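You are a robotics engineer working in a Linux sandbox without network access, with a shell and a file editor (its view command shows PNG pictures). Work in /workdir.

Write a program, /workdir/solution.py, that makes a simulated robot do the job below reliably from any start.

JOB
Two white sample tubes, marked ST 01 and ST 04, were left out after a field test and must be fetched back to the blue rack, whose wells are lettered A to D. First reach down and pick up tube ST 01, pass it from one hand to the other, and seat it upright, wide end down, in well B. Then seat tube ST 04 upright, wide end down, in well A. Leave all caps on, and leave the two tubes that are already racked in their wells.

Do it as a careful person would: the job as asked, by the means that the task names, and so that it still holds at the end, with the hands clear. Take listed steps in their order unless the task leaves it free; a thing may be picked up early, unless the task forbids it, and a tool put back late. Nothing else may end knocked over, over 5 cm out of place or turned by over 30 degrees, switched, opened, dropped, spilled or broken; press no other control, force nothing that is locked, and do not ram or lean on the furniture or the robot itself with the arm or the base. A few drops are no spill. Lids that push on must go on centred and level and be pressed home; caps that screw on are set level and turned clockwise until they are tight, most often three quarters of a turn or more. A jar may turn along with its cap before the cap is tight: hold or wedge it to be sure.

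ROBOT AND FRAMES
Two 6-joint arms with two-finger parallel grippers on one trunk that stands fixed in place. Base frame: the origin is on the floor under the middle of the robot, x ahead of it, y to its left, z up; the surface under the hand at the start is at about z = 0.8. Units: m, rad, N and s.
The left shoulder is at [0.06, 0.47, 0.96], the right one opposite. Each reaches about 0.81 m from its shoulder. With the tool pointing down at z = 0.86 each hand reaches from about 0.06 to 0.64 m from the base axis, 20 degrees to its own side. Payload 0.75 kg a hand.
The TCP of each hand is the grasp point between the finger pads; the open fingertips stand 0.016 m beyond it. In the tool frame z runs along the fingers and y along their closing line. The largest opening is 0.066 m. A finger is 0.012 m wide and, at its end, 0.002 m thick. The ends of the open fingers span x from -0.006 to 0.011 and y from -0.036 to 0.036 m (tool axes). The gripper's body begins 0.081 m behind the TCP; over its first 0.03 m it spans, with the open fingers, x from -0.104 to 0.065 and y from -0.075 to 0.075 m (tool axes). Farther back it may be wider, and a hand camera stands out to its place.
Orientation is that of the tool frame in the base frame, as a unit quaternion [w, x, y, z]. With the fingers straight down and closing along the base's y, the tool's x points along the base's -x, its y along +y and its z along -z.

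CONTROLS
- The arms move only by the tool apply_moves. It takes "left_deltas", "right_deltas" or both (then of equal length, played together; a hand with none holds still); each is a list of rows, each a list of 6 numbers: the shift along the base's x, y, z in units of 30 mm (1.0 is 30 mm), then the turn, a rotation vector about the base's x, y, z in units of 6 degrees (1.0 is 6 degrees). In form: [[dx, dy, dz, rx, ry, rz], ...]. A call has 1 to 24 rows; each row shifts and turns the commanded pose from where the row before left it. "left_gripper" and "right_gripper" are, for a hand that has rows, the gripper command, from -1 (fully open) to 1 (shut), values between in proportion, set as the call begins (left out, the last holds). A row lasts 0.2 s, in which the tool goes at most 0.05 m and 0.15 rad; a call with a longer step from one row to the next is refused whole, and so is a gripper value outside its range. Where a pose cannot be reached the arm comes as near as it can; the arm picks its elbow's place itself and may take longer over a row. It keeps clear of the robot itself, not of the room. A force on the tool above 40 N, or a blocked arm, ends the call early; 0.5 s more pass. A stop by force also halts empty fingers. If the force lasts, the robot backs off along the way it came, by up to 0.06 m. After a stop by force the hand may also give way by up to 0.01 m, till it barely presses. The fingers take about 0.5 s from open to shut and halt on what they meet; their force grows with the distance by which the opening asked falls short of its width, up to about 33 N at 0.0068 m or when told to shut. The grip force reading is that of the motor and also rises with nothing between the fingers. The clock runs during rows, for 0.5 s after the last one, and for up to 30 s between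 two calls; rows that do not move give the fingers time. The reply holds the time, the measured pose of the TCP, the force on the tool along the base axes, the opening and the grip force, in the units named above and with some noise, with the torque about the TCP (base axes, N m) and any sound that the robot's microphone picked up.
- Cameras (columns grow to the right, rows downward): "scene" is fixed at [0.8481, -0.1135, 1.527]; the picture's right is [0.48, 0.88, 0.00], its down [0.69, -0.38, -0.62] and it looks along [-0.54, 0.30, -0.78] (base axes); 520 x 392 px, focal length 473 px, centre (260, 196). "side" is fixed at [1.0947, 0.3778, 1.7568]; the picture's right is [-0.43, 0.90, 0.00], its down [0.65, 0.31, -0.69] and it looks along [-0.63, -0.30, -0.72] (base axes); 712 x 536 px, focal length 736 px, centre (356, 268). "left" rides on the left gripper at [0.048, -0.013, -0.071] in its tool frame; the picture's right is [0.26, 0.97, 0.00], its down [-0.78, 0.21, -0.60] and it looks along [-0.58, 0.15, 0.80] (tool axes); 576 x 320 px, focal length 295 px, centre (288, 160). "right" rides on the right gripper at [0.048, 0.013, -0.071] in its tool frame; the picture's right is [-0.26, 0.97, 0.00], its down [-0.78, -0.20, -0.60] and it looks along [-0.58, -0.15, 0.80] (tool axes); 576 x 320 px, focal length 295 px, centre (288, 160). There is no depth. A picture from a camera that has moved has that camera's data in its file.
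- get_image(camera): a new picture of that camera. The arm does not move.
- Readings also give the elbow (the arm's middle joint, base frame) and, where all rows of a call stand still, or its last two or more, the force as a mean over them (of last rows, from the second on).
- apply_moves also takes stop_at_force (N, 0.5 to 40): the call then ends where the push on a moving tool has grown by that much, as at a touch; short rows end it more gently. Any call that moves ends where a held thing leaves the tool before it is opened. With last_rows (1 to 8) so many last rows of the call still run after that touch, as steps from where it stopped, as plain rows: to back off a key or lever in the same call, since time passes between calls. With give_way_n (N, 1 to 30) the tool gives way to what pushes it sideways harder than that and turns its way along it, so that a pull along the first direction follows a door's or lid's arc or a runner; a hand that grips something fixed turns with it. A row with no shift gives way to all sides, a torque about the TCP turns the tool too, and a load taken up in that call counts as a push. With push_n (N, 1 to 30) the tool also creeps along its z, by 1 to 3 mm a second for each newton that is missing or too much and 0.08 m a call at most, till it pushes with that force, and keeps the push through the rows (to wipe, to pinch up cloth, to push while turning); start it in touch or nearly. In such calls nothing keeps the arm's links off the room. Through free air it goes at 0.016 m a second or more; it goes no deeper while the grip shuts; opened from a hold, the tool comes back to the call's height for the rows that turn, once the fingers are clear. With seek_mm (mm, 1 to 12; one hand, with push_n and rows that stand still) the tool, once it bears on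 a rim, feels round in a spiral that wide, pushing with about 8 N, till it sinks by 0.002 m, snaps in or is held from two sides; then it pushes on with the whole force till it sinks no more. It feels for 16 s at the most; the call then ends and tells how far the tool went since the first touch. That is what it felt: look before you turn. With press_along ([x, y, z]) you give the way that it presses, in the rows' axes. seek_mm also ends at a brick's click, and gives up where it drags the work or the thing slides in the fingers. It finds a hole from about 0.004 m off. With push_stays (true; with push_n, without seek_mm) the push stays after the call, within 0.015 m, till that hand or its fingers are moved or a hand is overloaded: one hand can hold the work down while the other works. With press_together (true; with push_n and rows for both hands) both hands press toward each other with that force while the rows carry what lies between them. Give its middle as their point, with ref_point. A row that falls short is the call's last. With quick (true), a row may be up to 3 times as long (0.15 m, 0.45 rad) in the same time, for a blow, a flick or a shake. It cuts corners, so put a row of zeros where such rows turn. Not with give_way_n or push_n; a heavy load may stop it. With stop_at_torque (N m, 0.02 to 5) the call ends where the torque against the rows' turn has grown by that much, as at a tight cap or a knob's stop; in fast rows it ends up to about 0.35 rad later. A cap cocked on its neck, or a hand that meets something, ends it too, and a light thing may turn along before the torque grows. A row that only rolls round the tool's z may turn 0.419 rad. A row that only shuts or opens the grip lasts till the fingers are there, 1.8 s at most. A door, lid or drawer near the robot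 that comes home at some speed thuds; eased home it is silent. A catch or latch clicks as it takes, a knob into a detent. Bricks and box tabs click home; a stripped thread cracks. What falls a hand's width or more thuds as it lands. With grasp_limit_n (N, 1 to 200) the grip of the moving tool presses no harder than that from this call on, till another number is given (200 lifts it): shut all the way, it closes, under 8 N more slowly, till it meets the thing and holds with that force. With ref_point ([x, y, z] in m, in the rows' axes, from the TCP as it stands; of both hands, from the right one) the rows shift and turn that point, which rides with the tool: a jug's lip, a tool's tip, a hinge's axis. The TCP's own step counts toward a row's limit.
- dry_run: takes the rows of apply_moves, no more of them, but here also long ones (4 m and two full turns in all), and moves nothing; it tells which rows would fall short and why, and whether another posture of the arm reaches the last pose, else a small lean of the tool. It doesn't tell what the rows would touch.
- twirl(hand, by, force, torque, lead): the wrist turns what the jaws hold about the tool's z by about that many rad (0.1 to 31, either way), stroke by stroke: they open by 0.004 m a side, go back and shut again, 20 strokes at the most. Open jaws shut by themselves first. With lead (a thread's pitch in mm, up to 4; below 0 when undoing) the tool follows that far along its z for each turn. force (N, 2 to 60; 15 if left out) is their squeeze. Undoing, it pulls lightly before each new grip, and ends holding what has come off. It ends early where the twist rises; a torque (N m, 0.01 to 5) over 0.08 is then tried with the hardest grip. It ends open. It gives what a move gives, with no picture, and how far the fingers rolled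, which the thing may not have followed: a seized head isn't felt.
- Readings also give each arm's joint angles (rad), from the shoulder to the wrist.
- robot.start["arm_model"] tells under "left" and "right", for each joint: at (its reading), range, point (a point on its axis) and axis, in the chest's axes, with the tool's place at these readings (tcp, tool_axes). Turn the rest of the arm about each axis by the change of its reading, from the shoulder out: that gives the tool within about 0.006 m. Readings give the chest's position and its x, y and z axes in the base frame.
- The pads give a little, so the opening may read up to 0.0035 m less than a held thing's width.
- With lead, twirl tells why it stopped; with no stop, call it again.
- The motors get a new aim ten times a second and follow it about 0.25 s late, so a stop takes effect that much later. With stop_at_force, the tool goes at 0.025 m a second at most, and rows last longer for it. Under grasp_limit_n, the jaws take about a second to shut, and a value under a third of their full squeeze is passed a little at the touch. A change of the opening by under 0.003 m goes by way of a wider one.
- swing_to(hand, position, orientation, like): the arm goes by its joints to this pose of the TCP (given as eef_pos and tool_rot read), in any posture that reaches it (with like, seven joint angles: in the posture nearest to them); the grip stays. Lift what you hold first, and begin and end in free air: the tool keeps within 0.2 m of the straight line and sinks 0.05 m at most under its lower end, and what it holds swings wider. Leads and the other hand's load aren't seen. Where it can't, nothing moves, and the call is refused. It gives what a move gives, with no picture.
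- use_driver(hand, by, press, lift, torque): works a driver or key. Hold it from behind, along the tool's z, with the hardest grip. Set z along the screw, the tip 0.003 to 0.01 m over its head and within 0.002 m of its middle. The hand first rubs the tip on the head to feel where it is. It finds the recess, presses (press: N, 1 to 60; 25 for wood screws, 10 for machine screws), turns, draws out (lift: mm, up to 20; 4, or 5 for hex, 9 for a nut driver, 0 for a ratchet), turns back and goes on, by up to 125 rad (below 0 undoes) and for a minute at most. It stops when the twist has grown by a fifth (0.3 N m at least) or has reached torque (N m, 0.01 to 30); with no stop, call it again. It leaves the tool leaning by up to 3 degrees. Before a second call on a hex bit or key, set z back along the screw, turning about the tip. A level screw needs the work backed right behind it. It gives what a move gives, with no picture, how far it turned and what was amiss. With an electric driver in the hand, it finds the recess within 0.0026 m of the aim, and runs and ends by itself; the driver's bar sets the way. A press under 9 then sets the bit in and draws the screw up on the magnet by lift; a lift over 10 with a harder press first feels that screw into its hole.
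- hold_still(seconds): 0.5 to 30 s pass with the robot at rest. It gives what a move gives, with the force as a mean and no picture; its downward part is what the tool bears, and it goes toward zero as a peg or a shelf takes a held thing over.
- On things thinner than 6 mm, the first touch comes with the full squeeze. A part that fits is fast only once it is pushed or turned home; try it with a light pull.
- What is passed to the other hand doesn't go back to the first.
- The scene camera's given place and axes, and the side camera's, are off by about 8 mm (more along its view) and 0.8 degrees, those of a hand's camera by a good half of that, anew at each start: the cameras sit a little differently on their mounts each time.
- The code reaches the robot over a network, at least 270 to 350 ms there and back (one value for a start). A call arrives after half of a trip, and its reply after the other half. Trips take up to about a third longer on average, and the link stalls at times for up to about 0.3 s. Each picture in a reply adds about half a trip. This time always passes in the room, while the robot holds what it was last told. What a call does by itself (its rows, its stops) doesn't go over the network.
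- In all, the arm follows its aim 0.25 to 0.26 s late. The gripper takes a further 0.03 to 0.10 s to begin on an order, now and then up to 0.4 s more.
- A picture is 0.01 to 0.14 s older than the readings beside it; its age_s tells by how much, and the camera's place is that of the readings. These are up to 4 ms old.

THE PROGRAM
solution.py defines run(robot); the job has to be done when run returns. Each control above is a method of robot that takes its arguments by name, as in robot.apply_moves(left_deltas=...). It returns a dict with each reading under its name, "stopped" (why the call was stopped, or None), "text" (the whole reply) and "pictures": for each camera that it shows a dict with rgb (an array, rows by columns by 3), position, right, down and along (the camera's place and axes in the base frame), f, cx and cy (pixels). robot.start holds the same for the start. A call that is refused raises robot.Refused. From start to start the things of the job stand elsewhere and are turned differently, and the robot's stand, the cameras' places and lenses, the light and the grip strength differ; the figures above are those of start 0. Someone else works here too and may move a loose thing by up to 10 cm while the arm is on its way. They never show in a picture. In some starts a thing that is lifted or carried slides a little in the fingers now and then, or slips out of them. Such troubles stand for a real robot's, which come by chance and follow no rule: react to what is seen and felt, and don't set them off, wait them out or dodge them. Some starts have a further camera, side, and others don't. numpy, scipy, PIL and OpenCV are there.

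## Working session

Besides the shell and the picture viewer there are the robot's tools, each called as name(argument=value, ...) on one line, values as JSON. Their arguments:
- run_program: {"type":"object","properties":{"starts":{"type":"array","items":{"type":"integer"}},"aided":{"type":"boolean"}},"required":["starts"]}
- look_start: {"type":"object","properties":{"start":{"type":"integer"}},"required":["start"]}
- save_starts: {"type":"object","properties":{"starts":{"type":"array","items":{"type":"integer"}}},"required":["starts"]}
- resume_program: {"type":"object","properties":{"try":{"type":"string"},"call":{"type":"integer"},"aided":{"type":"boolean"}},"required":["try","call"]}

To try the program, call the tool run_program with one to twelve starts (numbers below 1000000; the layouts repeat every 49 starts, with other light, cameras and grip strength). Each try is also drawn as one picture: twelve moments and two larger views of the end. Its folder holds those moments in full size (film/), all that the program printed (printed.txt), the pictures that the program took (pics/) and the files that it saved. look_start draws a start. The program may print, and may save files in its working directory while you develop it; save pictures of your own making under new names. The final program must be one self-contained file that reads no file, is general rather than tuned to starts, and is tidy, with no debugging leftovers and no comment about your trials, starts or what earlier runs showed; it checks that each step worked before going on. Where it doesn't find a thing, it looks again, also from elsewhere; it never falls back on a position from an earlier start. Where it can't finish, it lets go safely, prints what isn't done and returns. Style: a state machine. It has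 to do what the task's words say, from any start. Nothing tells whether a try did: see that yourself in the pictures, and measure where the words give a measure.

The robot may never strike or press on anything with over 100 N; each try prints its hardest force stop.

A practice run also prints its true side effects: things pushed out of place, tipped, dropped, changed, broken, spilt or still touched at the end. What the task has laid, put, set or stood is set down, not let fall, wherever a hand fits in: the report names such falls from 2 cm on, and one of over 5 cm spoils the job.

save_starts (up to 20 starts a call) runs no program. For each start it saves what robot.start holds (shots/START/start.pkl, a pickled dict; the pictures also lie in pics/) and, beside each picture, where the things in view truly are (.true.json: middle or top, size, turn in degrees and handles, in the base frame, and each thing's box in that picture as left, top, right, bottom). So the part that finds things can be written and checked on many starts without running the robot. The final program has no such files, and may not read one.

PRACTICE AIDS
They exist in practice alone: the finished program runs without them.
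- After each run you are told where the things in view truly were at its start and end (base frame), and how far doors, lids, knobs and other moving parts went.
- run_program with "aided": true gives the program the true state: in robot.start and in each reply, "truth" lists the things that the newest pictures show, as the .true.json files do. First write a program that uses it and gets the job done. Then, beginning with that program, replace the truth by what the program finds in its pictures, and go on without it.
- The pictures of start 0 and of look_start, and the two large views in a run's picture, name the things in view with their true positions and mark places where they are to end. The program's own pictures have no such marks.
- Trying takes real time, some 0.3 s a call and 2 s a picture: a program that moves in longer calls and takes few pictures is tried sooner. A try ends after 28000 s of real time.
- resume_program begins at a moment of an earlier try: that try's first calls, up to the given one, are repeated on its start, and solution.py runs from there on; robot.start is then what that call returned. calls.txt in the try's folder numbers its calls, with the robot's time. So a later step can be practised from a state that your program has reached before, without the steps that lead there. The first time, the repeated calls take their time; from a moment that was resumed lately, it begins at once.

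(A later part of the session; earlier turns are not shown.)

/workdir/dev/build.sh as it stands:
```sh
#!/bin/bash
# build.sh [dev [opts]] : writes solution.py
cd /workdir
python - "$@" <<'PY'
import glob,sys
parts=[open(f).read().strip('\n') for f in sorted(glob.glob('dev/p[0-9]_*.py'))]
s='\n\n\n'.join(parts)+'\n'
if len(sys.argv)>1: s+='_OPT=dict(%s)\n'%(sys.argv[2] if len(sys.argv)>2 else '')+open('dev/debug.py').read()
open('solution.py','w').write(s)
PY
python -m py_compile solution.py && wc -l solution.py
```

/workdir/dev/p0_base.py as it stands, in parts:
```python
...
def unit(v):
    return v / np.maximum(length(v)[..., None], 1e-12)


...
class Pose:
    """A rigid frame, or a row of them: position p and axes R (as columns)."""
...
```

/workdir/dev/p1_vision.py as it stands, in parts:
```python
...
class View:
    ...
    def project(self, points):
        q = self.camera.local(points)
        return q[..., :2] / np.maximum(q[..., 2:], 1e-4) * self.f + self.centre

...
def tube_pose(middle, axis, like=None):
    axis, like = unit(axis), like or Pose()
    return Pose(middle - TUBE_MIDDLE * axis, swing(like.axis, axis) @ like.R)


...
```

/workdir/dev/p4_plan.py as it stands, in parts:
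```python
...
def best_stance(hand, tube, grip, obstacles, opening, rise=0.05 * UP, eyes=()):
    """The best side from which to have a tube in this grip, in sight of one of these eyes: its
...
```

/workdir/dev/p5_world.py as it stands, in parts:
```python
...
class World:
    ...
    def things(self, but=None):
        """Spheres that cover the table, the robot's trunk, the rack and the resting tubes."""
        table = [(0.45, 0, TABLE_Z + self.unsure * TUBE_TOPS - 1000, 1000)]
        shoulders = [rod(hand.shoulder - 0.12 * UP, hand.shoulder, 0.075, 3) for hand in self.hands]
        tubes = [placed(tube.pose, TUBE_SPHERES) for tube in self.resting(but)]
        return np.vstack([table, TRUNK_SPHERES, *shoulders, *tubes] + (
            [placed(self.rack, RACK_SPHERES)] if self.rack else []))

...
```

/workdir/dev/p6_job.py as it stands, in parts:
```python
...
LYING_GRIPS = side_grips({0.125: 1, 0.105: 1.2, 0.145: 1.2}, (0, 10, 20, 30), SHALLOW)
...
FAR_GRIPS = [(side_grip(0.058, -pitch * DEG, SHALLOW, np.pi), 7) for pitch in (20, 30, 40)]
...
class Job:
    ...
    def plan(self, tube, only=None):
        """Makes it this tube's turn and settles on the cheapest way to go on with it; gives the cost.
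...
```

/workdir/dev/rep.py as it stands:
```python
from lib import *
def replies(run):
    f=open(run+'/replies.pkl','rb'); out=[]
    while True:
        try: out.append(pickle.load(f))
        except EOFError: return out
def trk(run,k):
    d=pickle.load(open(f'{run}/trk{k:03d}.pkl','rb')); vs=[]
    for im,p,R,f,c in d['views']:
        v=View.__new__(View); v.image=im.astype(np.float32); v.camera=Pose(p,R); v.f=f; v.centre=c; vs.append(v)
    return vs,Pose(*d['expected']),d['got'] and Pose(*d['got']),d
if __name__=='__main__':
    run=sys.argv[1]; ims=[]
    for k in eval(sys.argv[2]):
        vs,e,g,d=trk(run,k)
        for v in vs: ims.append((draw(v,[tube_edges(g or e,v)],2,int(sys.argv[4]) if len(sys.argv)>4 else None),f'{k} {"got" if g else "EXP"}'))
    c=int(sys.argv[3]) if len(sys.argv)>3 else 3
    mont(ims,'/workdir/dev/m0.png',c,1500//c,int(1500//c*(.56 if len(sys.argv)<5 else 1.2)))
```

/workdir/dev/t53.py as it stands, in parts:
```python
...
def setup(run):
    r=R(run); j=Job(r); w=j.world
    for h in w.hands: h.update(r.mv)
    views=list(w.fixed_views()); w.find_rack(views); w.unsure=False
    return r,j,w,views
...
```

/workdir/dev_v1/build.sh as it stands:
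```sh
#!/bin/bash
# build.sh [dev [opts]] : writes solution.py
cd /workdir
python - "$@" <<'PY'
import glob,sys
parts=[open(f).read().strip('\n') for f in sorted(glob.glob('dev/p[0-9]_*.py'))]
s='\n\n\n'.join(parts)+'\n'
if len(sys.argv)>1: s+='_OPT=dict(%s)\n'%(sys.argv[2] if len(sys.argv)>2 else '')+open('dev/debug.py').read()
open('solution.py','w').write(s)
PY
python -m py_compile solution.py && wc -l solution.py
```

View /workdir/runs/051_start17/film.png

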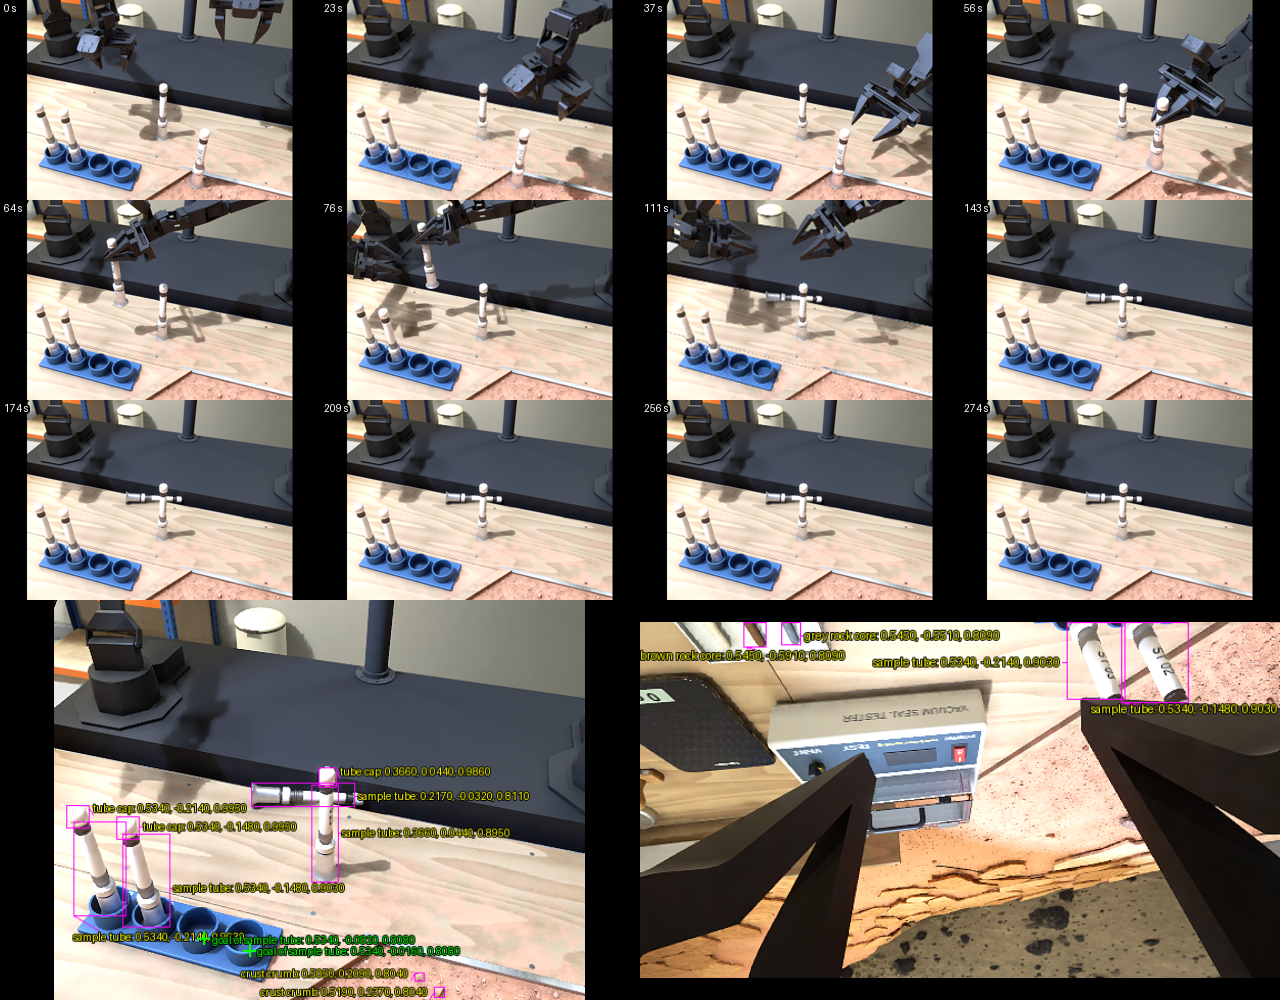

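```bash
cd /workdir/dev; cat > t57.py <<'EOF'
import lib
from t53 import *
r,j,w,views=setup('/workdir/runs/051_start17')
w.tubes[0].resting=Pose([0.366,0.04,.8]); w.tubes[0].lost=False; w.tubes[0].name='ST 04'
t=w.tubes[1]; t.name='ST 01'; t.lost=False
ax=unit(np.array([-.33,.94,-.08])); t.resting=p=tube_pose(np.array([.25,-.126,.823])+.125*ax,ax)
print('now',j.plan(t))
for op in (.046,.04,.036):
    print(op,[[round(float(best_stance(h,p,g,w.things(t),op)[0]),1) for g,_ in FAR_GRIPS+LYING_GRIPS[4:8]] for h in w.hands])
ims=[]
for v in views:
    im=np.ascontiguousarray(v.image.astype(np.uint8)); im=cv2.resize(im,None,fx=2,fy=2)
    for (x,z),c in {(.18,.83):(255,0,0),(.2,.83):(0,255,0),(.2,.8):(0,128,255)}.items():
        for q in v.project(np.array([(x,y,z) for y in np.linspace(-.3,.3,13)])): cv2.circle(im,tuple(int(2*a) for a in q),2,c,-1)
    ims.append(cv2.resize(im,(880,662))[:400])
cv2.imwrite('m0.png',np.hstack(ims)[...,::-1])
EOF
python t57.py; ./build.sh dev "swap=2"
```

```text
now inf
0.046 [[inf, inf, inf, inf, inf, inf, inf], [inf, inf, inf, inf, inf, inf, inf]]
0.04 [[inf, inf, inf, inf, inf, inf, inf], [inf, inf, inf, inf, inf, inf, inf]]
0.036 [[inf, inf, inf, inf, inf, inf, inf], [inf, inf, inf, inf, inf, inf, inf]]
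2278 solution.py
```

View /workdir/dev/m0.png

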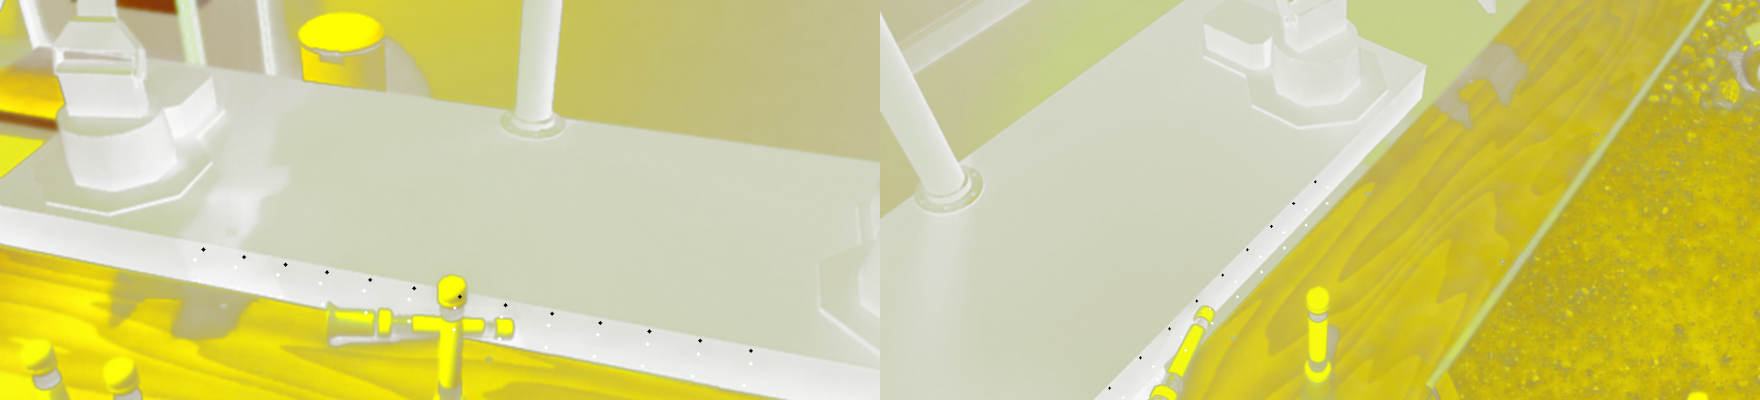

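run_program(starts=[11,12,30], aided=true)

```text
start 11: the program ran to its end; ended at 318 s after 226 calls; force stops 0; side effects: none; picture: runs/052_start11/film.png
truly, at the start (base frame, m): sample tube middle [0.496, 0.265, 0.895], turned -71.0 degrees; rack well B top [0.534, -0.132, 0.808], turned -90.0 degrees; sample tube middle [0.29, 0.082, 0.895], turned -61.0 degrees; rack well A top [0.534, -0.066, 0.808], turned -90.0 degrees; tube cap middle [0.29, 0.082, 0.986], turned -61.0 degrees; tube cap middle [0.496, 0.265, 0.986], turned -71.0 degrees; tube cap middle [0.534, -0.198, 0.995], turned -80.0 degrees; tube cap middle [0.534, -0.264, 0.995], turned -105.0 degrees; sample tube middle [0.534, -0.198, 0.903], turned -80.0 degrees; crust crumb middle [0.505, 0.159, 0.804], turned -71.0 degrees; crust crumb middle [0.519, 0.187, 0.804], turned -37.0 degrees; sample tube middle [0.534, -0.264, 0.903], turned -105.0 degrees; blue tube rack middle [0.53, -0.165, 0.819], turned -90.0 degrees; crust crumb middle [0.555, 0.147, 0.803], turned 88.0 degrees; crust crumb middle [0.564, 0.162, 0.803], turned 82.0 degrees; crust crumb middle [0.584, 0.198, 0.804], turned 28.0 degrees
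truly, at the end (base frame, m): sample tube middle [0.534, -0.132, 0.903], turned 130.0 degrees; rack well B top [0.534, -0.132, 0.808], turned -90.0 degrees; sample tube middle [0.534, -0.065, 0.903], turned -46.0 degrees; rack well A top [0.534, -0.066, 0.808], turned -90.0 degrees; tube cap middle [0.534, -0.264, 0.995], turned -105.0 degrees; tube cap middle [0.534, -0.198, 0.995], turned -80.0 degrees; sample tube middle [0.534, -0.264, 0.903], turned -105.0 degrees; tube cap middle [0.534, -0.132, 0.995], turned 130.0 degrees; sample tube middle [0.534, -0.198, 0.903], turned -80.0 degrees; tube cap middle [0.534, -0.065, 0.995], turned -46.0 degrees; crust crumb middle [0.519, 0.187, 0.804], turned -37.0 degrees; grey rock core middle [0.545, -0.601, 0.809], turned -90.0 degrees; blue tube rack middle [0.53, -0.165, 0.819], turned -90.0 degrees; crust crumb middle [0.505, 0.159, 0.804], turned -71.0 degrees; tester power switch middle [0.736, -0.403, 0.891], turned to -0.0 degrees (shut 0.0, open 18.0); crust crumb middle [0.584, 0.198, 0.804], turned 28.0 degrees
truly, parts that move: tester power switch turns from 0 (shut) to 18 (open) degrees: -0 at the start, -0 to -0 on the way, -0 at the end
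Could not release the tube: TEST the tube is marked otherwise
Both tubes are seated in their wells.

start 12: the program ran to its end; ended at 339 s after 231 calls; force stops 0; side effects: none; picture: runs/052_start12/film.png
truly, at the start (base frame, m): sample tube middle [0.641, 0.208, 0.895], turned 103.0 degrees; rack well B top [0.534, -0.082, 0.808], turned -90.0 degrees; sample tube middle [0.441, 0.118, 0.895], turned 2.0 degrees; rack well A top [0.534, -0.016, 0.808], turned -90.0 degrees; tube cap middle [0.534, -0.148, 0.995], turned -80.0 degrees; tube cap middle [0.534, -0.214, 0.995], turned -105.0 degrees; sample tube middle [0.534, -0.148, 0.903], turned -80.0 degrees; tube cap middle [0.441, 0.118, 0.986], turned 2.0 degrees; sample tube middle [0.534, -0.214, 0.903], turned -105.0 degrees; blue tube rack middle [0.53, -0.115, 0.819], turned -90.0 degrees; gravel stone middle [0.487, 0.776, 0.805], turned 44.0 degrees; pebble middle [0.496, 0.813, 0.804], turned -47.0 degrees; gravel stone middle [0.497, 0.789, 0.803], turned -33.0 degrees; gravel stone middle [0.493, 0.839, 0.805], turned -20.0 degrees; gravel stone middle [0.486, 0.866, 0.804], turned 48.0 degrees; pebble middle [0.517, 0.793, 0.804], turned -64.0 degrees
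truly, at the end (base frame, m): sample tube middle [0.534, -0.081, 0.903], turned -54.0 degrees; rack well B top [0.534, -0.082, 0.808], turned -90.0 degrees; sample tube middle [0.533, -0.017, 0.903], turned -35.0 degrees; rack well A top [0.534, -0.016, 0.808], turned -90.0 degrees; tube cap middle [0.534, -0.214, 0.995], turned -105.0 degrees; tube cap middle [0.534, -0.148, 0.995], turned -80.0 degrees; sample tube middle [0.534, -0.214, 0.903], turned -105.0 degrees; tube cap middle [0.534, -0.081, 0.995], turned -54.0 degrees; sample tube middle [0.534, -0.148, 0.903], turned -80.0 degrees; crust crumb middle [0.557, 0.365, 0.804], turned -38.0 degrees; crust crumb middle [0.554, 0.321, 0.804], turned 0.0 degrees; crust crumb middle [0.519, 0.237, 0.804], turned -37.0 degrees; grey rock core middle [0.545, -0.551, 0.809], turned -90.0 degrees; brown rock core middle [0.545, -0.591, 0.809], turned -90.0 degrees; white core tray middle [0.545, -0.59, 0.806], turned -90.0 degrees; crust crumb middle [0.566, 0.543, 0.804], turned -83.0 degrees
truly, parts that move: tester lid turns from 0 (shut) to 100 (open) degrees: -0 at the start, -0 to -0 on the way, -0 at the end
Could not release the tube: TEST the tube is marked otherwise
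Both tubes are seated in their wells.

start 30: the program ran to its end; ended at 316 s after 225 calls; force stops 0; side effects: none; picture: runs/052_start30/film.png
truly, at the start (base frame, m): sample tube middle [0.63, 0.161, 0.895], turned -41.0 degrees; rack well B top [0.584, -0.082, 0.808], turned -90.0 degrees; sample tube middle [0.415, 0.081, 0.895], turned -115.0 degrees; rack well A top [0.584, -0.016, 0.808], turned -90.0 degrees; tube cap middle [0.415, 0.081, 0.986], turned -115.0 degrees; tube cap middle [0.584, -0.148, 0.995], turned -80.0 degrees; tube cap middle [0.584, -0.214, 0.995], turned -105.0 degrees; sample tube middle [0.584, -0.148, 0.903], turned -80.0 degrees; tube cap middle [0.63, 0.161, 0.986], turned -41.0 degrees; sample tube middle [0.584, -0.214, 0.903], turned -105.0 degrees; blue tube rack middle [0.58, -0.115, 0.819], turned -90.0 degrees; crust crumb middle [0.555, 0.209, 0.804], turned -71.0 degrees; crust crumb middle [0.569, 0.237, 0.804], turned -37.0 degrees; crust crumb middle [0.604, 0.321, 0.804], turned 0.0 degrees; crust crumb middle [0.634, 0.248, 0.804], turned 28.0 degrees; crust crumb middle [0.607, 0.365, 0.804], turned -38.0 degrees
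truly, at the end (base frame, m): sample tube middle [0.585, -0.083, 0.903], turned 154.0 degrees; rack well B top [0.584, -0.082, 0.808], turned -90.0 degrees; sample tube middle [0.582, -0.016, 0.903], turned -139.0 degrees; rack well A top [0.584, -0.016, 0.808], turned -90.0 degrees; tube cap middle [0.584, -0.214, 0.995], turned -105.0 degrees; tube cap middle [0.584, -0.148, 0.995], turned -80.0 degrees; sample tube middle [0.584, -0.214, 0.903], turned -105.0 degrees; tube cap middle [0.585, -0.083, 0.995], turned 154.0 degrees; crust crumb middle [0.607, 0.365, 0.804], turned -38.0 degrees; sample tube middle [0.584, -0.148, 0.903], turned -80.0 degrees; crust crumb middle [0.569, 0.237, 0.804], turned -37.0 degrees; grey rock core middle [0.595, -0.551, 0.809], turned -90.0 degrees; brown rock core middle [0.595, -0.591, 0.809], turned -90.0 degrees; white core tray middle [0.595, -0.59, 0.806], turned -90.0 degrees
truly, parts that move: tester power switch turns from 0 (shut) to 18 (open) degrees: -0 at the start, -0 to -0 on the way, -0 at the end
Could not release the tube: TEST the tube is marked otherwise
Both tubes are seated in their wells.
```

```bash
cd /workdir/dev; ./build.sh; cmp ../solution.py old/solution_clean_050.py && cmp ../solution.py ../runs/050_start188302/solution.py && echo identical; grep -c _OPT ../solution.py; for n in 431907 57214 865533 319486 703158 942761 148825 566090 290373 817649 624412 75938; do ls -d ../runs/*_start$n ../shots/$n 2>/dev/null; done
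```

```text
2093 solution.py
identical
0
```

run_program(starts=[431907,57214,865533,319486,703158,942761,148825,566090,290373,817649,624412,75938])

```text
start 431907: the program ran to its end; ended at 302 s after 205 calls; force stops 0; side effects: none; picture: runs/053_start431907/film.png
truly, at the start (base frame, m): sample tube middle [0.572, 0.225, 0.895], turned 4.0 degrees; rack well B top [0.534, -0.032, 0.808], turned -90.0 degrees; sample tube middle [0.423, 0.138, 0.895], turned 34.0 degrees; rack well A top [0.534, 0.034, 0.808], turned -90.0 degrees; tube cap middle [0.423, 0.138, 0.986], turned 34.0 degrees; tube cap middle [0.534, -0.098, 0.995], turned -80.0 degrees; tube cap middle [0.534, -0.164, 0.995], turned -105.0 degrees; sample tube middle [0.534, -0.098, 0.903], turned -80.0 degrees; tube cap middle [0.572, 0.225, 0.986], turned 4.0 degrees; sample tube middle [0.534, -0.164, 0.903], turned -105.0 degrees; blue tube rack middle [0.53, -0.065, 0.819], turned -90.0 degrees; crust crumb middle [0.505, 0.259, 0.804], turned -71.0 degrees; crust crumb middle [0.519, 0.287, 0.804], turned -37.0 degrees; crust crumb middle [0.564, 0.262, 0.803], turned 82.0 degrees; crust crumb middle [0.584, 0.298, 0.804], turned 28.0 degrees; crust crumb middle [0.554, 0.371, 0.804], turned 0.0 degrees
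truly, at the end (base frame, m): sample tube middle [0.533, -0.031, 0.903], turned -155.0 degrees; rack well B top [0.534, -0.032, 0.808], turned -90.0 degrees; sample tube middle [0.532, 0.032, 0.903], turned -20.0 degrees; rack well A top [0.534, 0.034, 0.808], turned -90.0 degrees; tube cap middle [0.534, -0.164, 0.995], turned -105.0 degrees; tube cap middle [0.534, -0.098, 0.995], turned -80.0 degrees; crust crumb middle [0.519, 0.287, 0.804], turned -37.0 degrees; crust crumb middle [0.554, 0.371, 0.804], turned 0.0 degrees; crust crumb middle [0.505, 0.259, 0.804], turned -71.0 degrees; crust crumb middle [0.557, 0.415, 0.804], turned -38.0 degrees; sample tube middle [0.534, -0.164, 0.903], turned -105.0 degrees; grey rock core middle [0.545, -0.501, 0.809], turned -90.0 degrees; brown rock core middle [0.545, -0.541, 0.809], turned -90.0 degrees; white core tray middle [0.545, -0.54, 0.806], turned -90.0 degrees; crust crumb middle [0.564, 0.262, 0.803], turned 82.0 degrees; crust crumb middle [0.584, 0.298, 0.804], turned 28.0 degrees
Both tubes are seated in their wells.

start 57214: the program ran to its end; ended at 316 s after 217 calls; force stops 0; side effects: none; picture: runs/053_start57214/film.png
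truly, at the start (base frame, m): sample tube middle [0.493, 0.281, 0.895], turned -125.0 degrees; rack well B top [0.534, -0.082, 0.808], turned -90.0 degrees; sample tube middle [0.274, 0.144, 0.895], turned -43.0 degrees; rack well A top [0.534, -0.016, 0.808], turned -90.0 degrees; tube cap middle [0.493, 0.281, 0.986], turned -125.0 degrees; tube cap middle [0.534, -0.148, 0.995], turned -80.0 degrees; tube cap middle [0.274, 0.144, 0.986], turned -43.0 degrees; tube cap middle [0.534, -0.214, 0.995], turned -105.0 degrees; sample tube middle [0.534, -0.148, 0.903], turned -80.0 degrees; crust crumb middle [0.557, 0.365, 0.804], turned -38.0 degrees; crust crumb middle [0.554, 0.321, 0.804], turned 0.0 degrees; sample tube middle [0.534, -0.214, 0.903], turned -105.0 degrees; crust crumb middle [0.519, 0.237, 0.804], turned -37.0 degrees; blue tube rack middle [0.53, -0.115, 0.819], turned -90.0 degrees; crust crumb middle [0.573, 0.441, 0.803], turned -72.0 degrees; crust crumb middle [0.594, 0.405, 0.803], turned -38.0 degrees
truly, at the end (base frame, m): sample tube middle [0.535, -0.08, 0.903], turned 61.0 degrees; rack well B top [0.534, -0.082, 0.808], turned -90.0 degrees; sample tube middle [0.532, -0.017, 0.903], turned 37.0 degrees; rack well A top [0.534, -0.016, 0.808], turned -90.0 degrees; tube cap middle [0.534, -0.214, 0.995], turned -105.0 degrees; tube cap middle [0.534, -0.148, 0.995], turned -80.0 degrees; sample tube middle [0.534, -0.214, 0.903], turned -105.0 degrees; tube cap middle [0.535, -0.08, 0.995], turned 61.0 degrees; crust crumb middle [0.557, 0.365, 0.804], turned -38.0 degrees; sample tube middle [0.534, -0.148, 0.903], turned -80.0 degrees; crust crumb middle [0.554, 0.321, 0.804], turned 0.0 degrees; crust crumb middle [0.519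, 0.237, 0.804], turned -37.0 degrees; grey rock core middle [0.545, -0.551, 0.809], turned -90.0 degrees; crust crumb middle [0.584, 0.248, 0.804], turned 28.0 degrees; brown rock core middle [0.545, -0.591, 0.809], turned -90.0 degrees; crust crumb middle [0.564, 0.212, 0.803], turned 82.0 degrees
truly, parts that move: tester power switch turns from 0 (shut) to 18 (open) degrees: -0 at the start, -0 to -0 on the way, -0 at the end
Both tubes are seated in their wells.

start 865533: the program ran to its end; ended at 349 s after 250 calls; force stops 0; side effects: none; picture: runs/053_start865533/film.png
truly, at the start (base frame, m): sample tube middle [0.614, 0.289, 0.895], turned -93.0 degrees; rack well B top [0.584, -0.082, 0.808], turned -90.0 degrees; sample tube middle [0.407, 0.156, 0.895], turned -159.0 degrees; rack well A top [0.584, -0.016, 0.808], turned -90.0 degrees; tube cap middle [0.407, 0.156, 0.986], turned -159.0 degrees; tube cap middle [0.584, -0.148, 0.995], turned -80.0 degrees; sample tube middle [0.584, -0.148, 0.903], turned -80.0 degrees; tube cap middle [0.584, -0.214, 0.995], turned -105.0 degrees; blue tube rack middle [0.58, -0.115, 0.819], turned -90.0 degrees; sample tube middle [0.584, -0.214, 0.903], turned -105.0 degrees; gravel stone middle [0.537, 0.776, 0.805], turned 44.0 degrees; pebble middle [0.546, 0.813, 0.804], turned -47.0 degrees; gravel stone middle [0.547, 0.789, 0.803], turned -33.0 degrees; gravel stone middle [0.543, 0.839, 0.805], turned -20.0 degrees; gravel stone middle [0.536, 0.866, 0.804], turned 48.0 degrees; pebble middle [0.554, 0.86, 0.804], turned -50.0 degrees
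truly, at the end (base frame, m): sample tube middle [0.586, -0.081, 0.903], turned 99.0 degrees; rack well B top [0.584, -0.082, 0.808], turned -90.0 degrees; sample tube middle [0.583, -0.015, 0.903], turned -160.0 degrees; rack well A top [0.584, -0.016, 0.808], turned -90.0 degrees; tube cap middle [0.584, -0.214, 0.995], turned -105.0 degrees; tube cap middle [0.584, -0.148, 0.995], turned -80.0 degrees; sample tube middle [0.584, -0.214, 0.903], turned -105.0 degrees; tube cap middle [0.586, -0.081, 0.995], turned 99.0 degrees; sample tube middle [0.584, -0.148, 0.903], turned -80.0 degrees; grey rock core middle [0.595, -0.551, 0.809], turned -90.0 degrees; brown rock core middle [0.595, -0.591, 0.809], turned -90.0 degrees
truly, parts that move: tester power switch turns from 0 (shut) to 18 (open) degrees: -0 at the start, -0 to -0 on the way, -0 at the end; green test button slides from 0 (shut) to 4 (open) mm: -0 at the start, -0 to -0 on the way, -0 at the end
Both tubes are seated in their wells.

start 319486: the program ran to its end; ended at 335 s after 230 calls; force stops 0; side effects: none; picture: runs/053_start319486/film.png
truly, at the start (base frame, m): sample tube middle [0.543, 0.276, 0.895], turned -87.0 degrees; rack well B top [0.584, -0.082, 0.808], turned -90.0 degrees; sample tube middle [0.421, 0.048, 0.895], turned -29.0 degrees; rack well A top [0.584, -0.016, 0.808], turned -90.0 degrees; tube cap middle [0.421, 0.048, 0.986], turned -29.0 degrees; tube cap middle [0.543, 0.276, 0.986], turned -87.0 degrees; tube cap middle [0.584, -0.148, 0.995], turned -80.0 degrees; sample tube middle [0.584, -0.148, 0.903], turned -80.0 degrees; tube cap middle [0.584, -0.214, 0.995], turned -105.0 degrees; blue tube rack middle [0.58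, -0.115, 0.819], turned -90.0 degrees; sample tube middle [0.584, -0.214, 0.903], turned -105.0 degrees; crust crumb middle [0.555, 0.209, 0.804], turned -71.0 degrees; crust crumb middle [0.569, 0.237, 0.804], turned -37.0 degrees; crust crumb middle [0.604, 0.321, 0.804], turned 0.0 degrees; crust crumb middle [0.607, 0.365, 0.804], turned -38.0 degrees; crust crumb middle [0.614, 0.212, 0.803], turned 82.0 degrees
truly, at the end (base frame, m): sample tube middle [0.584, -0.081, 0.903], turned 130.0 degrees; rack well B top [0.584, -0.082, 0.808], turned -90.0 degrees; sample tube middle [0.583, -0.015, 0.903], turned -55.0 degrees; rack well A top [0.584, -0.016, 0.808], turned -90.0 degrees; tube cap middle [0.584, -0.214, 0.995], turned -105.0 degrees; tube cap middle [0.584, -0.148, 0.995], turned -80.0 degrees; sample tube middle [0.584, -0.214, 0.903], turned -105.0 degrees; crust crumb middle [0.607, 0.365, 0.804], turned -38.0 degrees; crust crumb middle [0.604, 0.321, 0.804], turned 0.0 degrees; tube cap middle [0.584, -0.081, 0.995], turned 130.0 degrees; crust crumb middle [0.569, 0.237, 0.804], turned -37.0 degrees; crust crumb middle [0.555, 0.209, 0.804], turned -71.0 degrees; sample tube middle [0.584, -0.148, 0.903], turned -80.0 degrees; grey rock core middle [0.595, -0.551, 0.809], turned -90.0 degrees; crust crumb middle [0.634, 0.248, 0.804], turned 28.0 degrees; crust crumb middle [0.614, 0.212, 0.803], turned 82.0 degrees
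Both tubes are seated in their wells.

start 703158: the program ran to its end; ended at 344 s after 231 calls; force stops 0; side effects: none; picture: runs/053_start703158/film.png
truly, at the start (base frame, m): sample tube middle [0.635, 0.196, 0.895], turned -86.0 degrees; rack well B top [0.534, -0.082, 0.808], turned -90.0 degrees; sample tube middle [0.435, 0.148, 0.895], turned 39.0 degrees; rack well A top [0.534, -0.016, 0.808], turned -90.0 degrees; tube cap middle [0.435, 0.148, 0.986], turned 39.0 degrees; tube cap middle [0.534, -0.148, 0.995], turned -80.0 degrees; tube cap middle [0.534, -0.214, 0.995], turned -105.0 degrees; crust crumb middle [0.505, 0.209, 0.804], turned -71.0 degrees; sample tube middle [0.534, -0.148, 0.903], turned -80.0 degrees; crust crumb middle [0.519, 0.237, 0.804], turned -37.0 degrees; sample tube middle [0.534, -0.214, 0.903], turned -105.0 degrees; tube cap middle [0.635, 0.196, 0.986], turned -86.0 degrees; crust crumb middle [0.564, 0.212, 0.803], turned 82.0 degrees; blue tube rack middle [0.53, -0.115, 0.819], turned -90.0 degrees; crust crumb middle [0.554, 0.321, 0.804], turned 0.0 degrees; crust crumb middle [0.584, 0.248, 0.804], turned 28.0 degrees
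truly, at the end (base frame, m): sample tube middle [0.536, -0.081, 0.903], turned 103.0 degrees; rack well B top [0.534, -0.082, 0.808], turned -90.0 degrees; sample tube middle [0.534, -0.018, 0.903], turned -4.0 degrees; rack well A top [0.534, -0.016, 0.808], turned -90.0 degrees; tube cap middle [0.534, -0.214, 0.995], turned -105.0 degrees; tube cap middle [0.534, -0.148, 0.995], turned -80.0 degrees; sample tube middle [0.534, -0.214, 0.903], turned -105.0 degrees; tube cap middle [0.536, -0.081, 0.995], turned 103.0 degrees; crust crumb middle [0.554, 0.321, 0.804], turned 0.0 degrees; sample tube middle [0.534, -0.148, 0.903], turned -80.0 degrees; crust crumb middle [0.519, 0.237, 0.804], turned -37.0 degrees; crust crumb middle [0.505, 0.209, 0.804], turned -71.0 degrees; grey rock core middle [0.545, -0.551, 0.809], turned -90.0 degrees; crust crumb middle [0.584, 0.248, 0.804], turned 28.0 degrees; crust crumb middle [0.564, 0.212, 0.803], turned 82.0 degrees; brown rock core middle [0.545, -0.591, 0.809], turned -90.0 degrees
Both tubes are seated in their wells.

start 942761: the program ran to its end; ended at 374 s after 266 calls; force stops 0; side effects: none; picture: runs/053_start942761/film.png
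truly, at the start (base frame, m): sample tube middle [0.577, 0.164, 0.895], turned 166.0 degrees; rack well B top [0.534, -0.082, 0.808], turned -90.0 degrees; sample tube middle [0.355, 0.085, 0.895], turned 123.0 degrees; rack well A top [0.534, -0.016, 0.808], turned -90.0 degrees; tube cap middle [0.355, 0.085, 0.986], turned 123.0 degrees; tube cap middle [0.534, -0.148, 0.995], turned -80.0 degrees; tube cap middle [0.577, 0.164, 0.986], turned 166.0 degrees; tube cap middle [0.534, -0.214, 0.995], turned -105.0 degrees; sample tube middle [0.534, -0.148, 0.903], turned -80.0 degrees; crust crumb middle [0.505, 0.209, 0.804], turned -71.0 degrees; sample tube middle [0.534, -0.214, 0.903], turned -105.0 degrees; crust crumb middle [0.519, 0.237, 0.804], turned -37.0 degrees; crust crumb middle [0.564, 0.212, 0.803], turned 82.0 degrees; blue tube rack middle [0.53, -0.115, 0.819], turned -90.0 degrees; crust crumb middle [0.554, 0.321, 0.804], turned 0.0 degrees; crust crumb middle [0.584, 0.248, 0.804], turned 28.0 degrees
truly, at the end (base frame, m): sample tube middle [0.534, -0.082, 0.903], turned 6.0 degrees; rack well B top [0.533, -0.082, 0.808], turned -90.0 degrees; sample tube middle [0.533, -0.016, 0.903], turned 112.0 degrees; rack well A top [0.533, -0.016, 0.808], turned -90.0 degrees; tube cap middle [0.534, -0.214, 0.995], turned -105.0 degrees; tube cap middle [0.534, -0.148, 0.995], turned -80.0 degrees; sample tube middle [0.534, -0.214, 0.903], turned -105.0 degrees; tube cap middle [0.534, -0.082, 0.995], turned 6.0 degrees; sample tube middle [0.534, -0.148, 0.903], turned -80.0 degrees; crust crumb middle [0.554, 0.321, 0.804], turned 0.0 degrees; crust crumb middle [0.519, 0.237, 0.804], turned -37.0 degrees; grey rock core middle [0.545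, -0.551, 0.809], turned -90.0 degrees; brown rock core middle [0.545, -0.591, 0.809], turned -90.0 degrees; crust crumb middle [0.584, 0.248, 0.804], turned 28.0 degrees; white core tray middle [0.545, -0.59, 0.806], turned -90.0 degrees; tube cap middle [0.533, -0.016, 0.995], turned 112.0 degrees
truly, parts that move: tester power switch turns from 0 (shut) to 18 (open) degrees: -0 at the start, -0 to -0 on the way, -0 at the end; tester lid turns from 0 (shut) to 100 (open) degrees: -0 at the start, -0 to -0 on the way, -0 at the end
Could not lower the tube into its well: the left hand did not get to its place
Both tubes are seated in their wells.

start 148825: the program ran to its end; ended at 330 s after 222 calls; force stops 0; side effects: none; picture: runs/053_start148825/film.png
truly, at the start (base frame, m): sample tube middle [0.641, 0.208, 0.895], turned 103.0 degrees; rack well B top [0.534, -0.082, 0.808], turned -90.0 degrees; sample tube middle [0.441, 0.118, 0.895], turned 2.0 degrees; rack well A top [0.534, -0.016, 0.808], turned -90.0 degrees; tube cap middle [0.441, 0.118, 0.986], turned 2.0 degrees; tube cap middle [0.534, -0.148, 0.995], turned -80.0 degrees; tube cap middle [0.534, -0.214, 0.995], turned -105.0 degrees; sample tube middle [0.534, -0.148, 0.903], turned -80.0 degrees; sample tube middle [0.534, -0.214, 0.903], turned -105.0 degrees; blue tube rack middle [0.53, -0.115, 0.819], turned -90.0 degrees; tube cap middle [0.641, 0.208, 0.986], turned 103.0 degrees; crust crumb middle [0.505, 0.209, 0.804], turned -71.0 degrees; crust crumb middle [0.519, 0.237, 0.804], turned -37.0 degrees; crust crumb middle [0.554, 0.321, 0.804], turned 0.0 degrees; crust crumb middle [0.555, 0.197, 0.803], turned 88.0 degrees; crust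 crumb middle [0.564, 0.212, 0.803], turned 82.0 degrees
truly, at the end (base frame, m): sample tube middle [0.534, -0.083, 0.903], turned -59.0 degrees; rack well B top [0.534, -0.082, 0.808], turned -90.0 degrees; sample tube middle [0.534, -0.015, 0.903], turned -35.0 degrees; rack well A top [0.534, -0.016, 0.808], turned -90.0 degrees; tube cap middle [0.534, -0.214, 0.995], turned -105.0 degrees; tube cap middle [0.534, -0.148, 0.995], turned -80.0 degrees; sample tube middle [0.534, -0.214, 0.903], turned -105.0 degrees; tube cap middle [0.534, -0.083, 0.995], turned -59.0 degrees; crust crumb middle [0.557, 0.365, 0.804], turned -38.0 degrees; sample tube middle [0.534, -0.148, 0.903], turned -80.0 degrees; crust crumb middle [0.554, 0.321, 0.804], turned 0.0 degrees; crust crumb middle [0.519, 0.237, 0.804], turned -37.0 degrees; crust crumb middle [0.573, 0.441, 0.803], turned -72.0 degrees; grey rock core middle [0.545, -0.551, 0.809], turned -90.0 degrees; crust crumb middle [0.505, 0.209, 0.804], turned -71.0 degrees; brown rock core middle [0.545, -0.591, 0.809], turned -90.0 degrees
Both tubes are seated in their wells.

start 566090: the program ran to its end; ended at 289 s after 200 calls; force stops 0; side effects: none; picture: runs/053_start566090/film.png
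truly, at the start (base frame, m): sample tube middle [0.543, 0.293, 0.895], turned 82.0 degrees; rack well B top [0.584, -0.032, 0.808], turned -90.0 degrees; sample tube middle [0.363, 0.165, 0.895], turned 150.0 degrees; rack well A top [0.584, 0.034, 0.808], turned -90.0 degrees; tube cap middle [0.363, 0.165, 0.986], turned 150.0 degrees; tube cap middle [0.584, -0.098, 0.995], turned -80.0 degrees; tube cap middle [0.584, -0.164, 0.995], turned -105.0 degrees; tube cap middle [0.543, 0.293, 0.986], turned 82.0 degrees; sample tube middle [0.584, -0.098, 0.903], turned -80.0 degrees; sample tube middle [0.584, -0.164, 0.903], turned -105.0 degrees; blue tube rack middle [0.58, -0.065, 0.819], turned -90.0 degrees; crust crumb middle [0.555, 0.259, 0.804], turned -71.0 degrees; crust crumb middle [0.569, 0.287, 0.804], turned -37.0 degrees; crust crumb middle [0.605, 0.247, 0.803], turned 88.0 degrees; crust crumb middle [0.614, 0.262, 0.803], turned 82.0 degrees
truly, at the end (base frame, m): sample tube middle [0.584, -0.03, 0.903], turned -57.0 degrees; rack well B top [0.584, -0.032, 0.808], turned -90.0 degrees; sample tube middle [0.583, 0.033, 0.903], turned -142.0 degrees; rack well A top [0.584, 0.034, 0.808], turned -90.0 degrees; tube cap middle [0.584, -0.164, 0.995], turned -105.0 degrees; tube cap middle [0.584, -0.098, 0.995], turned -80.0 degrees; crust crumb middle [0.569, 0.287, 0.804], turned -38.0 degrees; crust crumb middle [0.555, 0.259, 0.804], turned -71.0 degrees; sample tube middle [0.584, -0.164, 0.903], turned -105.0 degrees; grey rock core middle [0.595, -0.501, 0.809], turned -90.0 degrees; brown rock core middle [0.595, -0.541, 0.809], turned -90.0 degrees; crust crumb middle [0.605, 0.247, 0.803], turned 88.0 degrees; crust crumb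 middle [0.614, 0.262, 0.803], turned 82.0 degrees; white core tray middle [0.595, -0.54, 0.806], turned -90.0 degrees; tube cap middle [0.583, 0.033, 0.995], turned -142.0 degrees; cream rock core middle [0.595, -0.581, 0.809], turned -90.0 degrees
Both tubes are seated in their wells.

start 290373: the program ran to its end; ended at 342 s after 215 calls; force stops 0; side effects: none; picture: runs/053_start290373/film.png
truly, at the start (base frame, m): sample tube middle [0.589, 0.294, 0.895], turned -170.0 degrees; rack well B top [0.534, -0.082, 0.808], turned -90.0 degrees; sample tube middle [0.358, 0.146, 0.895], turned -5.0 degrees; rack well A top [0.534, -0.016, 0.808], turned -90.0 degrees; tube cap middle [0.358, 0.146, 0.986], turned -5.0 degrees; tube cap middle [0.534, -0.148, 0.995], turned -80.0 degrees; sample tube middle [0.534, -0.148, 0.903], turned -80.0 degrees; tube cap middle [0.534, -0.214, 0.995], turned -105.0 degrees; blue tube rack middle [0.53, -0.115, 0.819], turned -90.0 degrees; tube cap middle [0.589, 0.294, 0.986], turned -170.0 degrees; sample tube middle [0.534, -0.214, 0.903], turned -105.0 degrees; crust crumb middle [0.505, 0.209, 0.804], turned -71.0 degrees; crust crumb middle [0.519, 0.237, 0.804], turned -37.0 degrees; crust crumb middle [0.554, 0.321, 0.804], turned 0.0 degrees; crust crumb middle [0.564, 0.212, 0.803], turned 82.0 degrees; crust crumb middle [0.584, 0.248, 0.804], turned 28.0 degrees
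truly, at the end (base frame, m): sample tube middle [0.534, -0.081, 0.903], turned 28.0 degrees; rack well B top [0.534, -0.082, 0.808], turned -90.0 degrees; sample tube middle [0.534, -0.014, 0.903], turned -141.0 degrees; rack well A top [0.534, -0.016, 0.808], turned -90.0 degrees; tube cap middle [0.534, -0.214, 0.995], turned -105.0 degrees; tube cap middle [0.534, -0.148, 0.995], turned -80.0 degrees; sample tube middle [0.534, -0.214, 0.903], turned -105.0 degrees; crust crumb middle [0.557, 0.365, 0.804], turned -38.0 degrees; tube cap middle [0.534, -0.081, 0.995], turned 28.0 degrees; crust crumb middle [0.554, 0.321, 0.804], turned 0.0 degrees; crust crumb middle [0.519, 0.237, 0.804], turned -37.0 degrees; crust crumb middle [0.573, 0.44, 0.803], turned -72.0 degrees; sample tube middle [0.534, -0.148, 0.903], turned -80.0 degrees; crust crumb middle [0.505, 0.209, 0.804], turned -71.0 degrees; grey rock core middle [0.545, -0.551, 0.809], turned -90.0 degrees; crust crumb middle [0.584, 0.248, 0.804], turned 28.0 degrees
truly, parts that move: tester power switch turns from 0 (shut) to 18 (open) degrees: -0 at the start, -0 to -0 on the way, -0 at the end
Both tubes are seated in their wells.

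start 817649: the program ran to its end; ended at 335 s after 243 calls; force stops 0; side effects: none; picture: runs/053_start817649/film.png
truly, at the start (base frame, m): sample tube middle [0.521, 0.17, 0.895], turned 17.0 degrees; rack well B top [0.534, -0.082, 0.808], turned -90.0 degrees; sample tube middle [0.334, 0.081, 0.895], turned 92.0 degrees; rack well A top [0.534, -0.016, 0.808], turned -90.0 degrees; tube cap middle [0.334, 0.081, 0.986], turned 92.0 degrees; tube cap middle [0.521, 0.17, 0.986], turned 17.0 degrees; tube cap middle [0.534, -0.148, 0.995], turned -80.0 degrees; tube cap middle [0.534, -0.214, 0.995], turned -105.0 degrees; sample tube middle [0.534, -0.148, 0.903], turned -80.0 degrees; sample tube middle [0.534, -0.214, 0.903], turned -105.0 degrees; blue tube rack middle [0.53, -0.115, 0.819], turned -90.0 degrees; crust crumb middle [0.505, 0.209, 0.804], turned -71.0 degrees; crust crumb middle [0.519, 0.237, 0.804], turned -37.0 degrees; crust crumb middle [0.564, 0.212, 0.803], turned 82.0 degrees; crust crumb middle [0.554, 0.321, 0.804], turned 0.0 degrees; crust crumb middle [0.584, 0.248, 0.804], turned 28.0 degrees
truly, at the end (base frame, m): sample tube middle [0.534, -0.082, 0.903], turned -119.0 degrees; rack well B top [0.534, -0.082, 0.808], turned -90.0 degrees; sample tube middle [0.532, -0.016, 0.903], turned 75.0 degrees; rack well A top [0.534, -0.016, 0.808], turned -90.0 degrees; tube cap middle [0.534, -0.214, 0.995], turned -105.0 degrees; tube cap middle [0.534, -0.148, 0.995], turned -80.0 degrees; sample tube middle [0.534, -0.214, 0.903], turned -105.0 degrees; tube cap middle [0.534, -0.082, 0.995], turned -119.0 degrees; crust crumb middle [0.557, 0.365, 0.804], turned -38.0 degrees; crust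 crumb middle [0.554, 0.321, 0.804], turned 0.0 degrees; sample tube middle [0.534, -0.148, 0.903], turned -80.0 degrees; crust crumb middle [0.519, 0.237, 0.804], turned -37.0 degrees; crust crumb middle [0.505, 0.209, 0.804], turned -71.0 degrees; grey rock core middle [0.545, -0.551, 0.809], turned -90.0 degrees; crust crumb middle [0.584, 0.248, 0.804], turned 28.0 degrees; crust crumb middle [0.564, 0.212, 0.803], turned 82.0 degrees
Both tubes are seated in their wells.

start 624412: the program ran to its end; ended at 333 s after 244 calls; force stops 0; side effects: none; picture: runs/053_start624412/film.png
truly, at the start (base frame, m): sample tube middle [0.631, 0.284, 0.895], turned 175.0 degrees; rack well B top [0.584, -0.082, 0.808], turned -90.0 degrees; sample tube middle [0.483, 0.167, 0.895], turned -134.0 degrees; rack well A top [0.584, -0.016, 0.808], turned -90.0 degrees; tube cap middle [0.483, 0.167, 0.986], turned -134.0 degrees; tube cap middle [0.584, -0.148, 0.995], turned -80.0 degrees; sample tube middle [0.584, -0.148, 0.903], turned -80.0 degrees; tube cap middle [0.584, -0.214, 0.995], turned -105.0 degrees; blue tube rack middle [0.58, -0.115, 0.819], turned -90.0 degrees; sample tube middle [0.584, -0.214, 0.903], turned -105.0 degrees; gravel stone middle [0.537, 0.776, 0.805], turned 44.0 degrees; gravel stone middle [0.547, 0.789, 0.803], turned -33.0 degrees; pebble middle [0.546, 0.813, 0.804], turned -47.0 degrees; gravel stone middle [0.543, 0.839, 0.805], turned -20.0 degrees; gravel stone middle [0.536, 0.866, 0.804], turned 48.0 degrees; pebble middle [0.567, 0.793, 0.804], turned -64.0 degrees
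truly, at the end (base frame, m): sample tube middle [0.583, -0.081, 0.903], turned 0.0 degrees; rack well B top [0.583, -0.081, 0.808], turned -90.0 degrees; sample tube middle [0.584, -0.016, 0.903], turned -167.0 degrees; rack well A top [0.582, -0.015, 0.808], turned -90.0 degrees; tube cap middle [0.584, -0.213, 0.995], turned -105.0 degrees; tube cap middle [0.583, -0.147, 0.995], turned -80.0 degrees; sample tube middle [0.584, -0.213, 0.903], turned -105.0 degrees; tube cap middle [0.583, -0.081, 0.995], turned 0.0 degrees; sample tube middle [0.583, -0.147, 0.903], turned -80.0 degrees; grey rock core middle [0.595, -0.551, 0.809], turned -90.0 degrees; crust crumb middle [0.634, 0.248, 0.804], turned 28.0 degrees
truly, parts that move: tester power switch turns from 0 (shut) to 18 (open) degrees: -0 at the start, -0 to -0 on the way, -0 at the end; green test button slides from 0 (shut) to 4 (open) mm: -0 at the start, -0 to -0 on the way, -0 at the end
Both tubes are seated in their wells.

start 75938: the program ran to its end; ended at 286 s after 204 calls; force stops 0; side effects: none; picture: runs/053_start75938/film.png
truly, at the start (base frame, m): sample tube middle [0.602, 0.168, 0.895], turned -46.0 degrees; rack well B top [0.584, -0.082, 0.808], turned -90.0 degrees; sample tube middle [0.385, 0.051, 0.895], turned -43.0 degrees; rack well A top [0.584, -0.016, 0.808], turned -90.0 degrees; tube cap middle [0.385, 0.051, 0.986], turned -43.0 degrees; tube cap middle [0.584, -0.148, 0.995], turned -80.0 degrees; tube cap middle [0.602, 0.168, 0.986], turned -46.0 degrees; tube cap middle [0.584, -0.214, 0.995], turned -105.0 degrees; sample tube middle [0.584, -0.148, 0.903], turned -80.0 degrees; sample tube middle [0.584, -0.214,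 0.903], turned -105.0 degrees; blue tube rack middle [0.58, -0.115, 0.819], turned -90.0 degrees; crust crumb middle [0.555, 0.209, 0.804], turned -71.0 degrees; crust crumb middle [0.569, 0.237, 0.804], turned -37.0 degrees; crust crumb middle [0.614, 0.212, 0.803], turned 82.0 degrees; crust crumb middle [0.604, 0.321, 0.804], turned 0.0 degrees; crust crumb middle [0.634, 0.248, 0.804], turned 28.0 degrees
truly, at the end (base frame, m): sample tube middle [0.586, -0.083, 0.903], turned 152.0 degrees; rack well B top [0.584, -0.082, 0.808], turned -90.0 degrees; sample tube middle [0.585, -0.017, 0.903], turned -54.0 degrees; rack well A top [0.584, -0.016, 0.808], turned -90.0 degrees; tube cap middle [0.584, -0.214, 0.995], turned -105.0 degrees; tube cap middle [0.584, -0.148, 0.995], turned -80.0 degrees; sample tube middle [0.584, -0.214, 0.903], turned -105.0 degrees; tube cap middle [0.586, -0.083, 0.995], turned 152.0 degrees; crust crumb middle [0.607, 0.365, 0.804], turned -38.0 degrees; crust crumb middle [0.604, 0.321, 0.804], turned 0.0 degrees; sample tube middle [0.584, -0.148, 0.903], turned -80.0 degrees; crust crumb middle [0.569, 0.237, 0.804], turned -37.0 degrees; grey rock core middle [0.595, -0.551, 0.809], turned -90.0 degrees; crust crumb middle [0.634, 0.248, 0.804], turned 28.0 degrees; crust crumb middle [0.614, 0.212, 0.803], turned 82.0 degrees; brown rock core middle [0.595, -0.591, 0.809], turned -90.0 degrees
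truly, parts that move: tester power switch turns from 0 (shut) to 18 (open) degrees: -0 at the start, -0 to -0 on the way, -0 at the end
Both tubes are seated in their wells.
```

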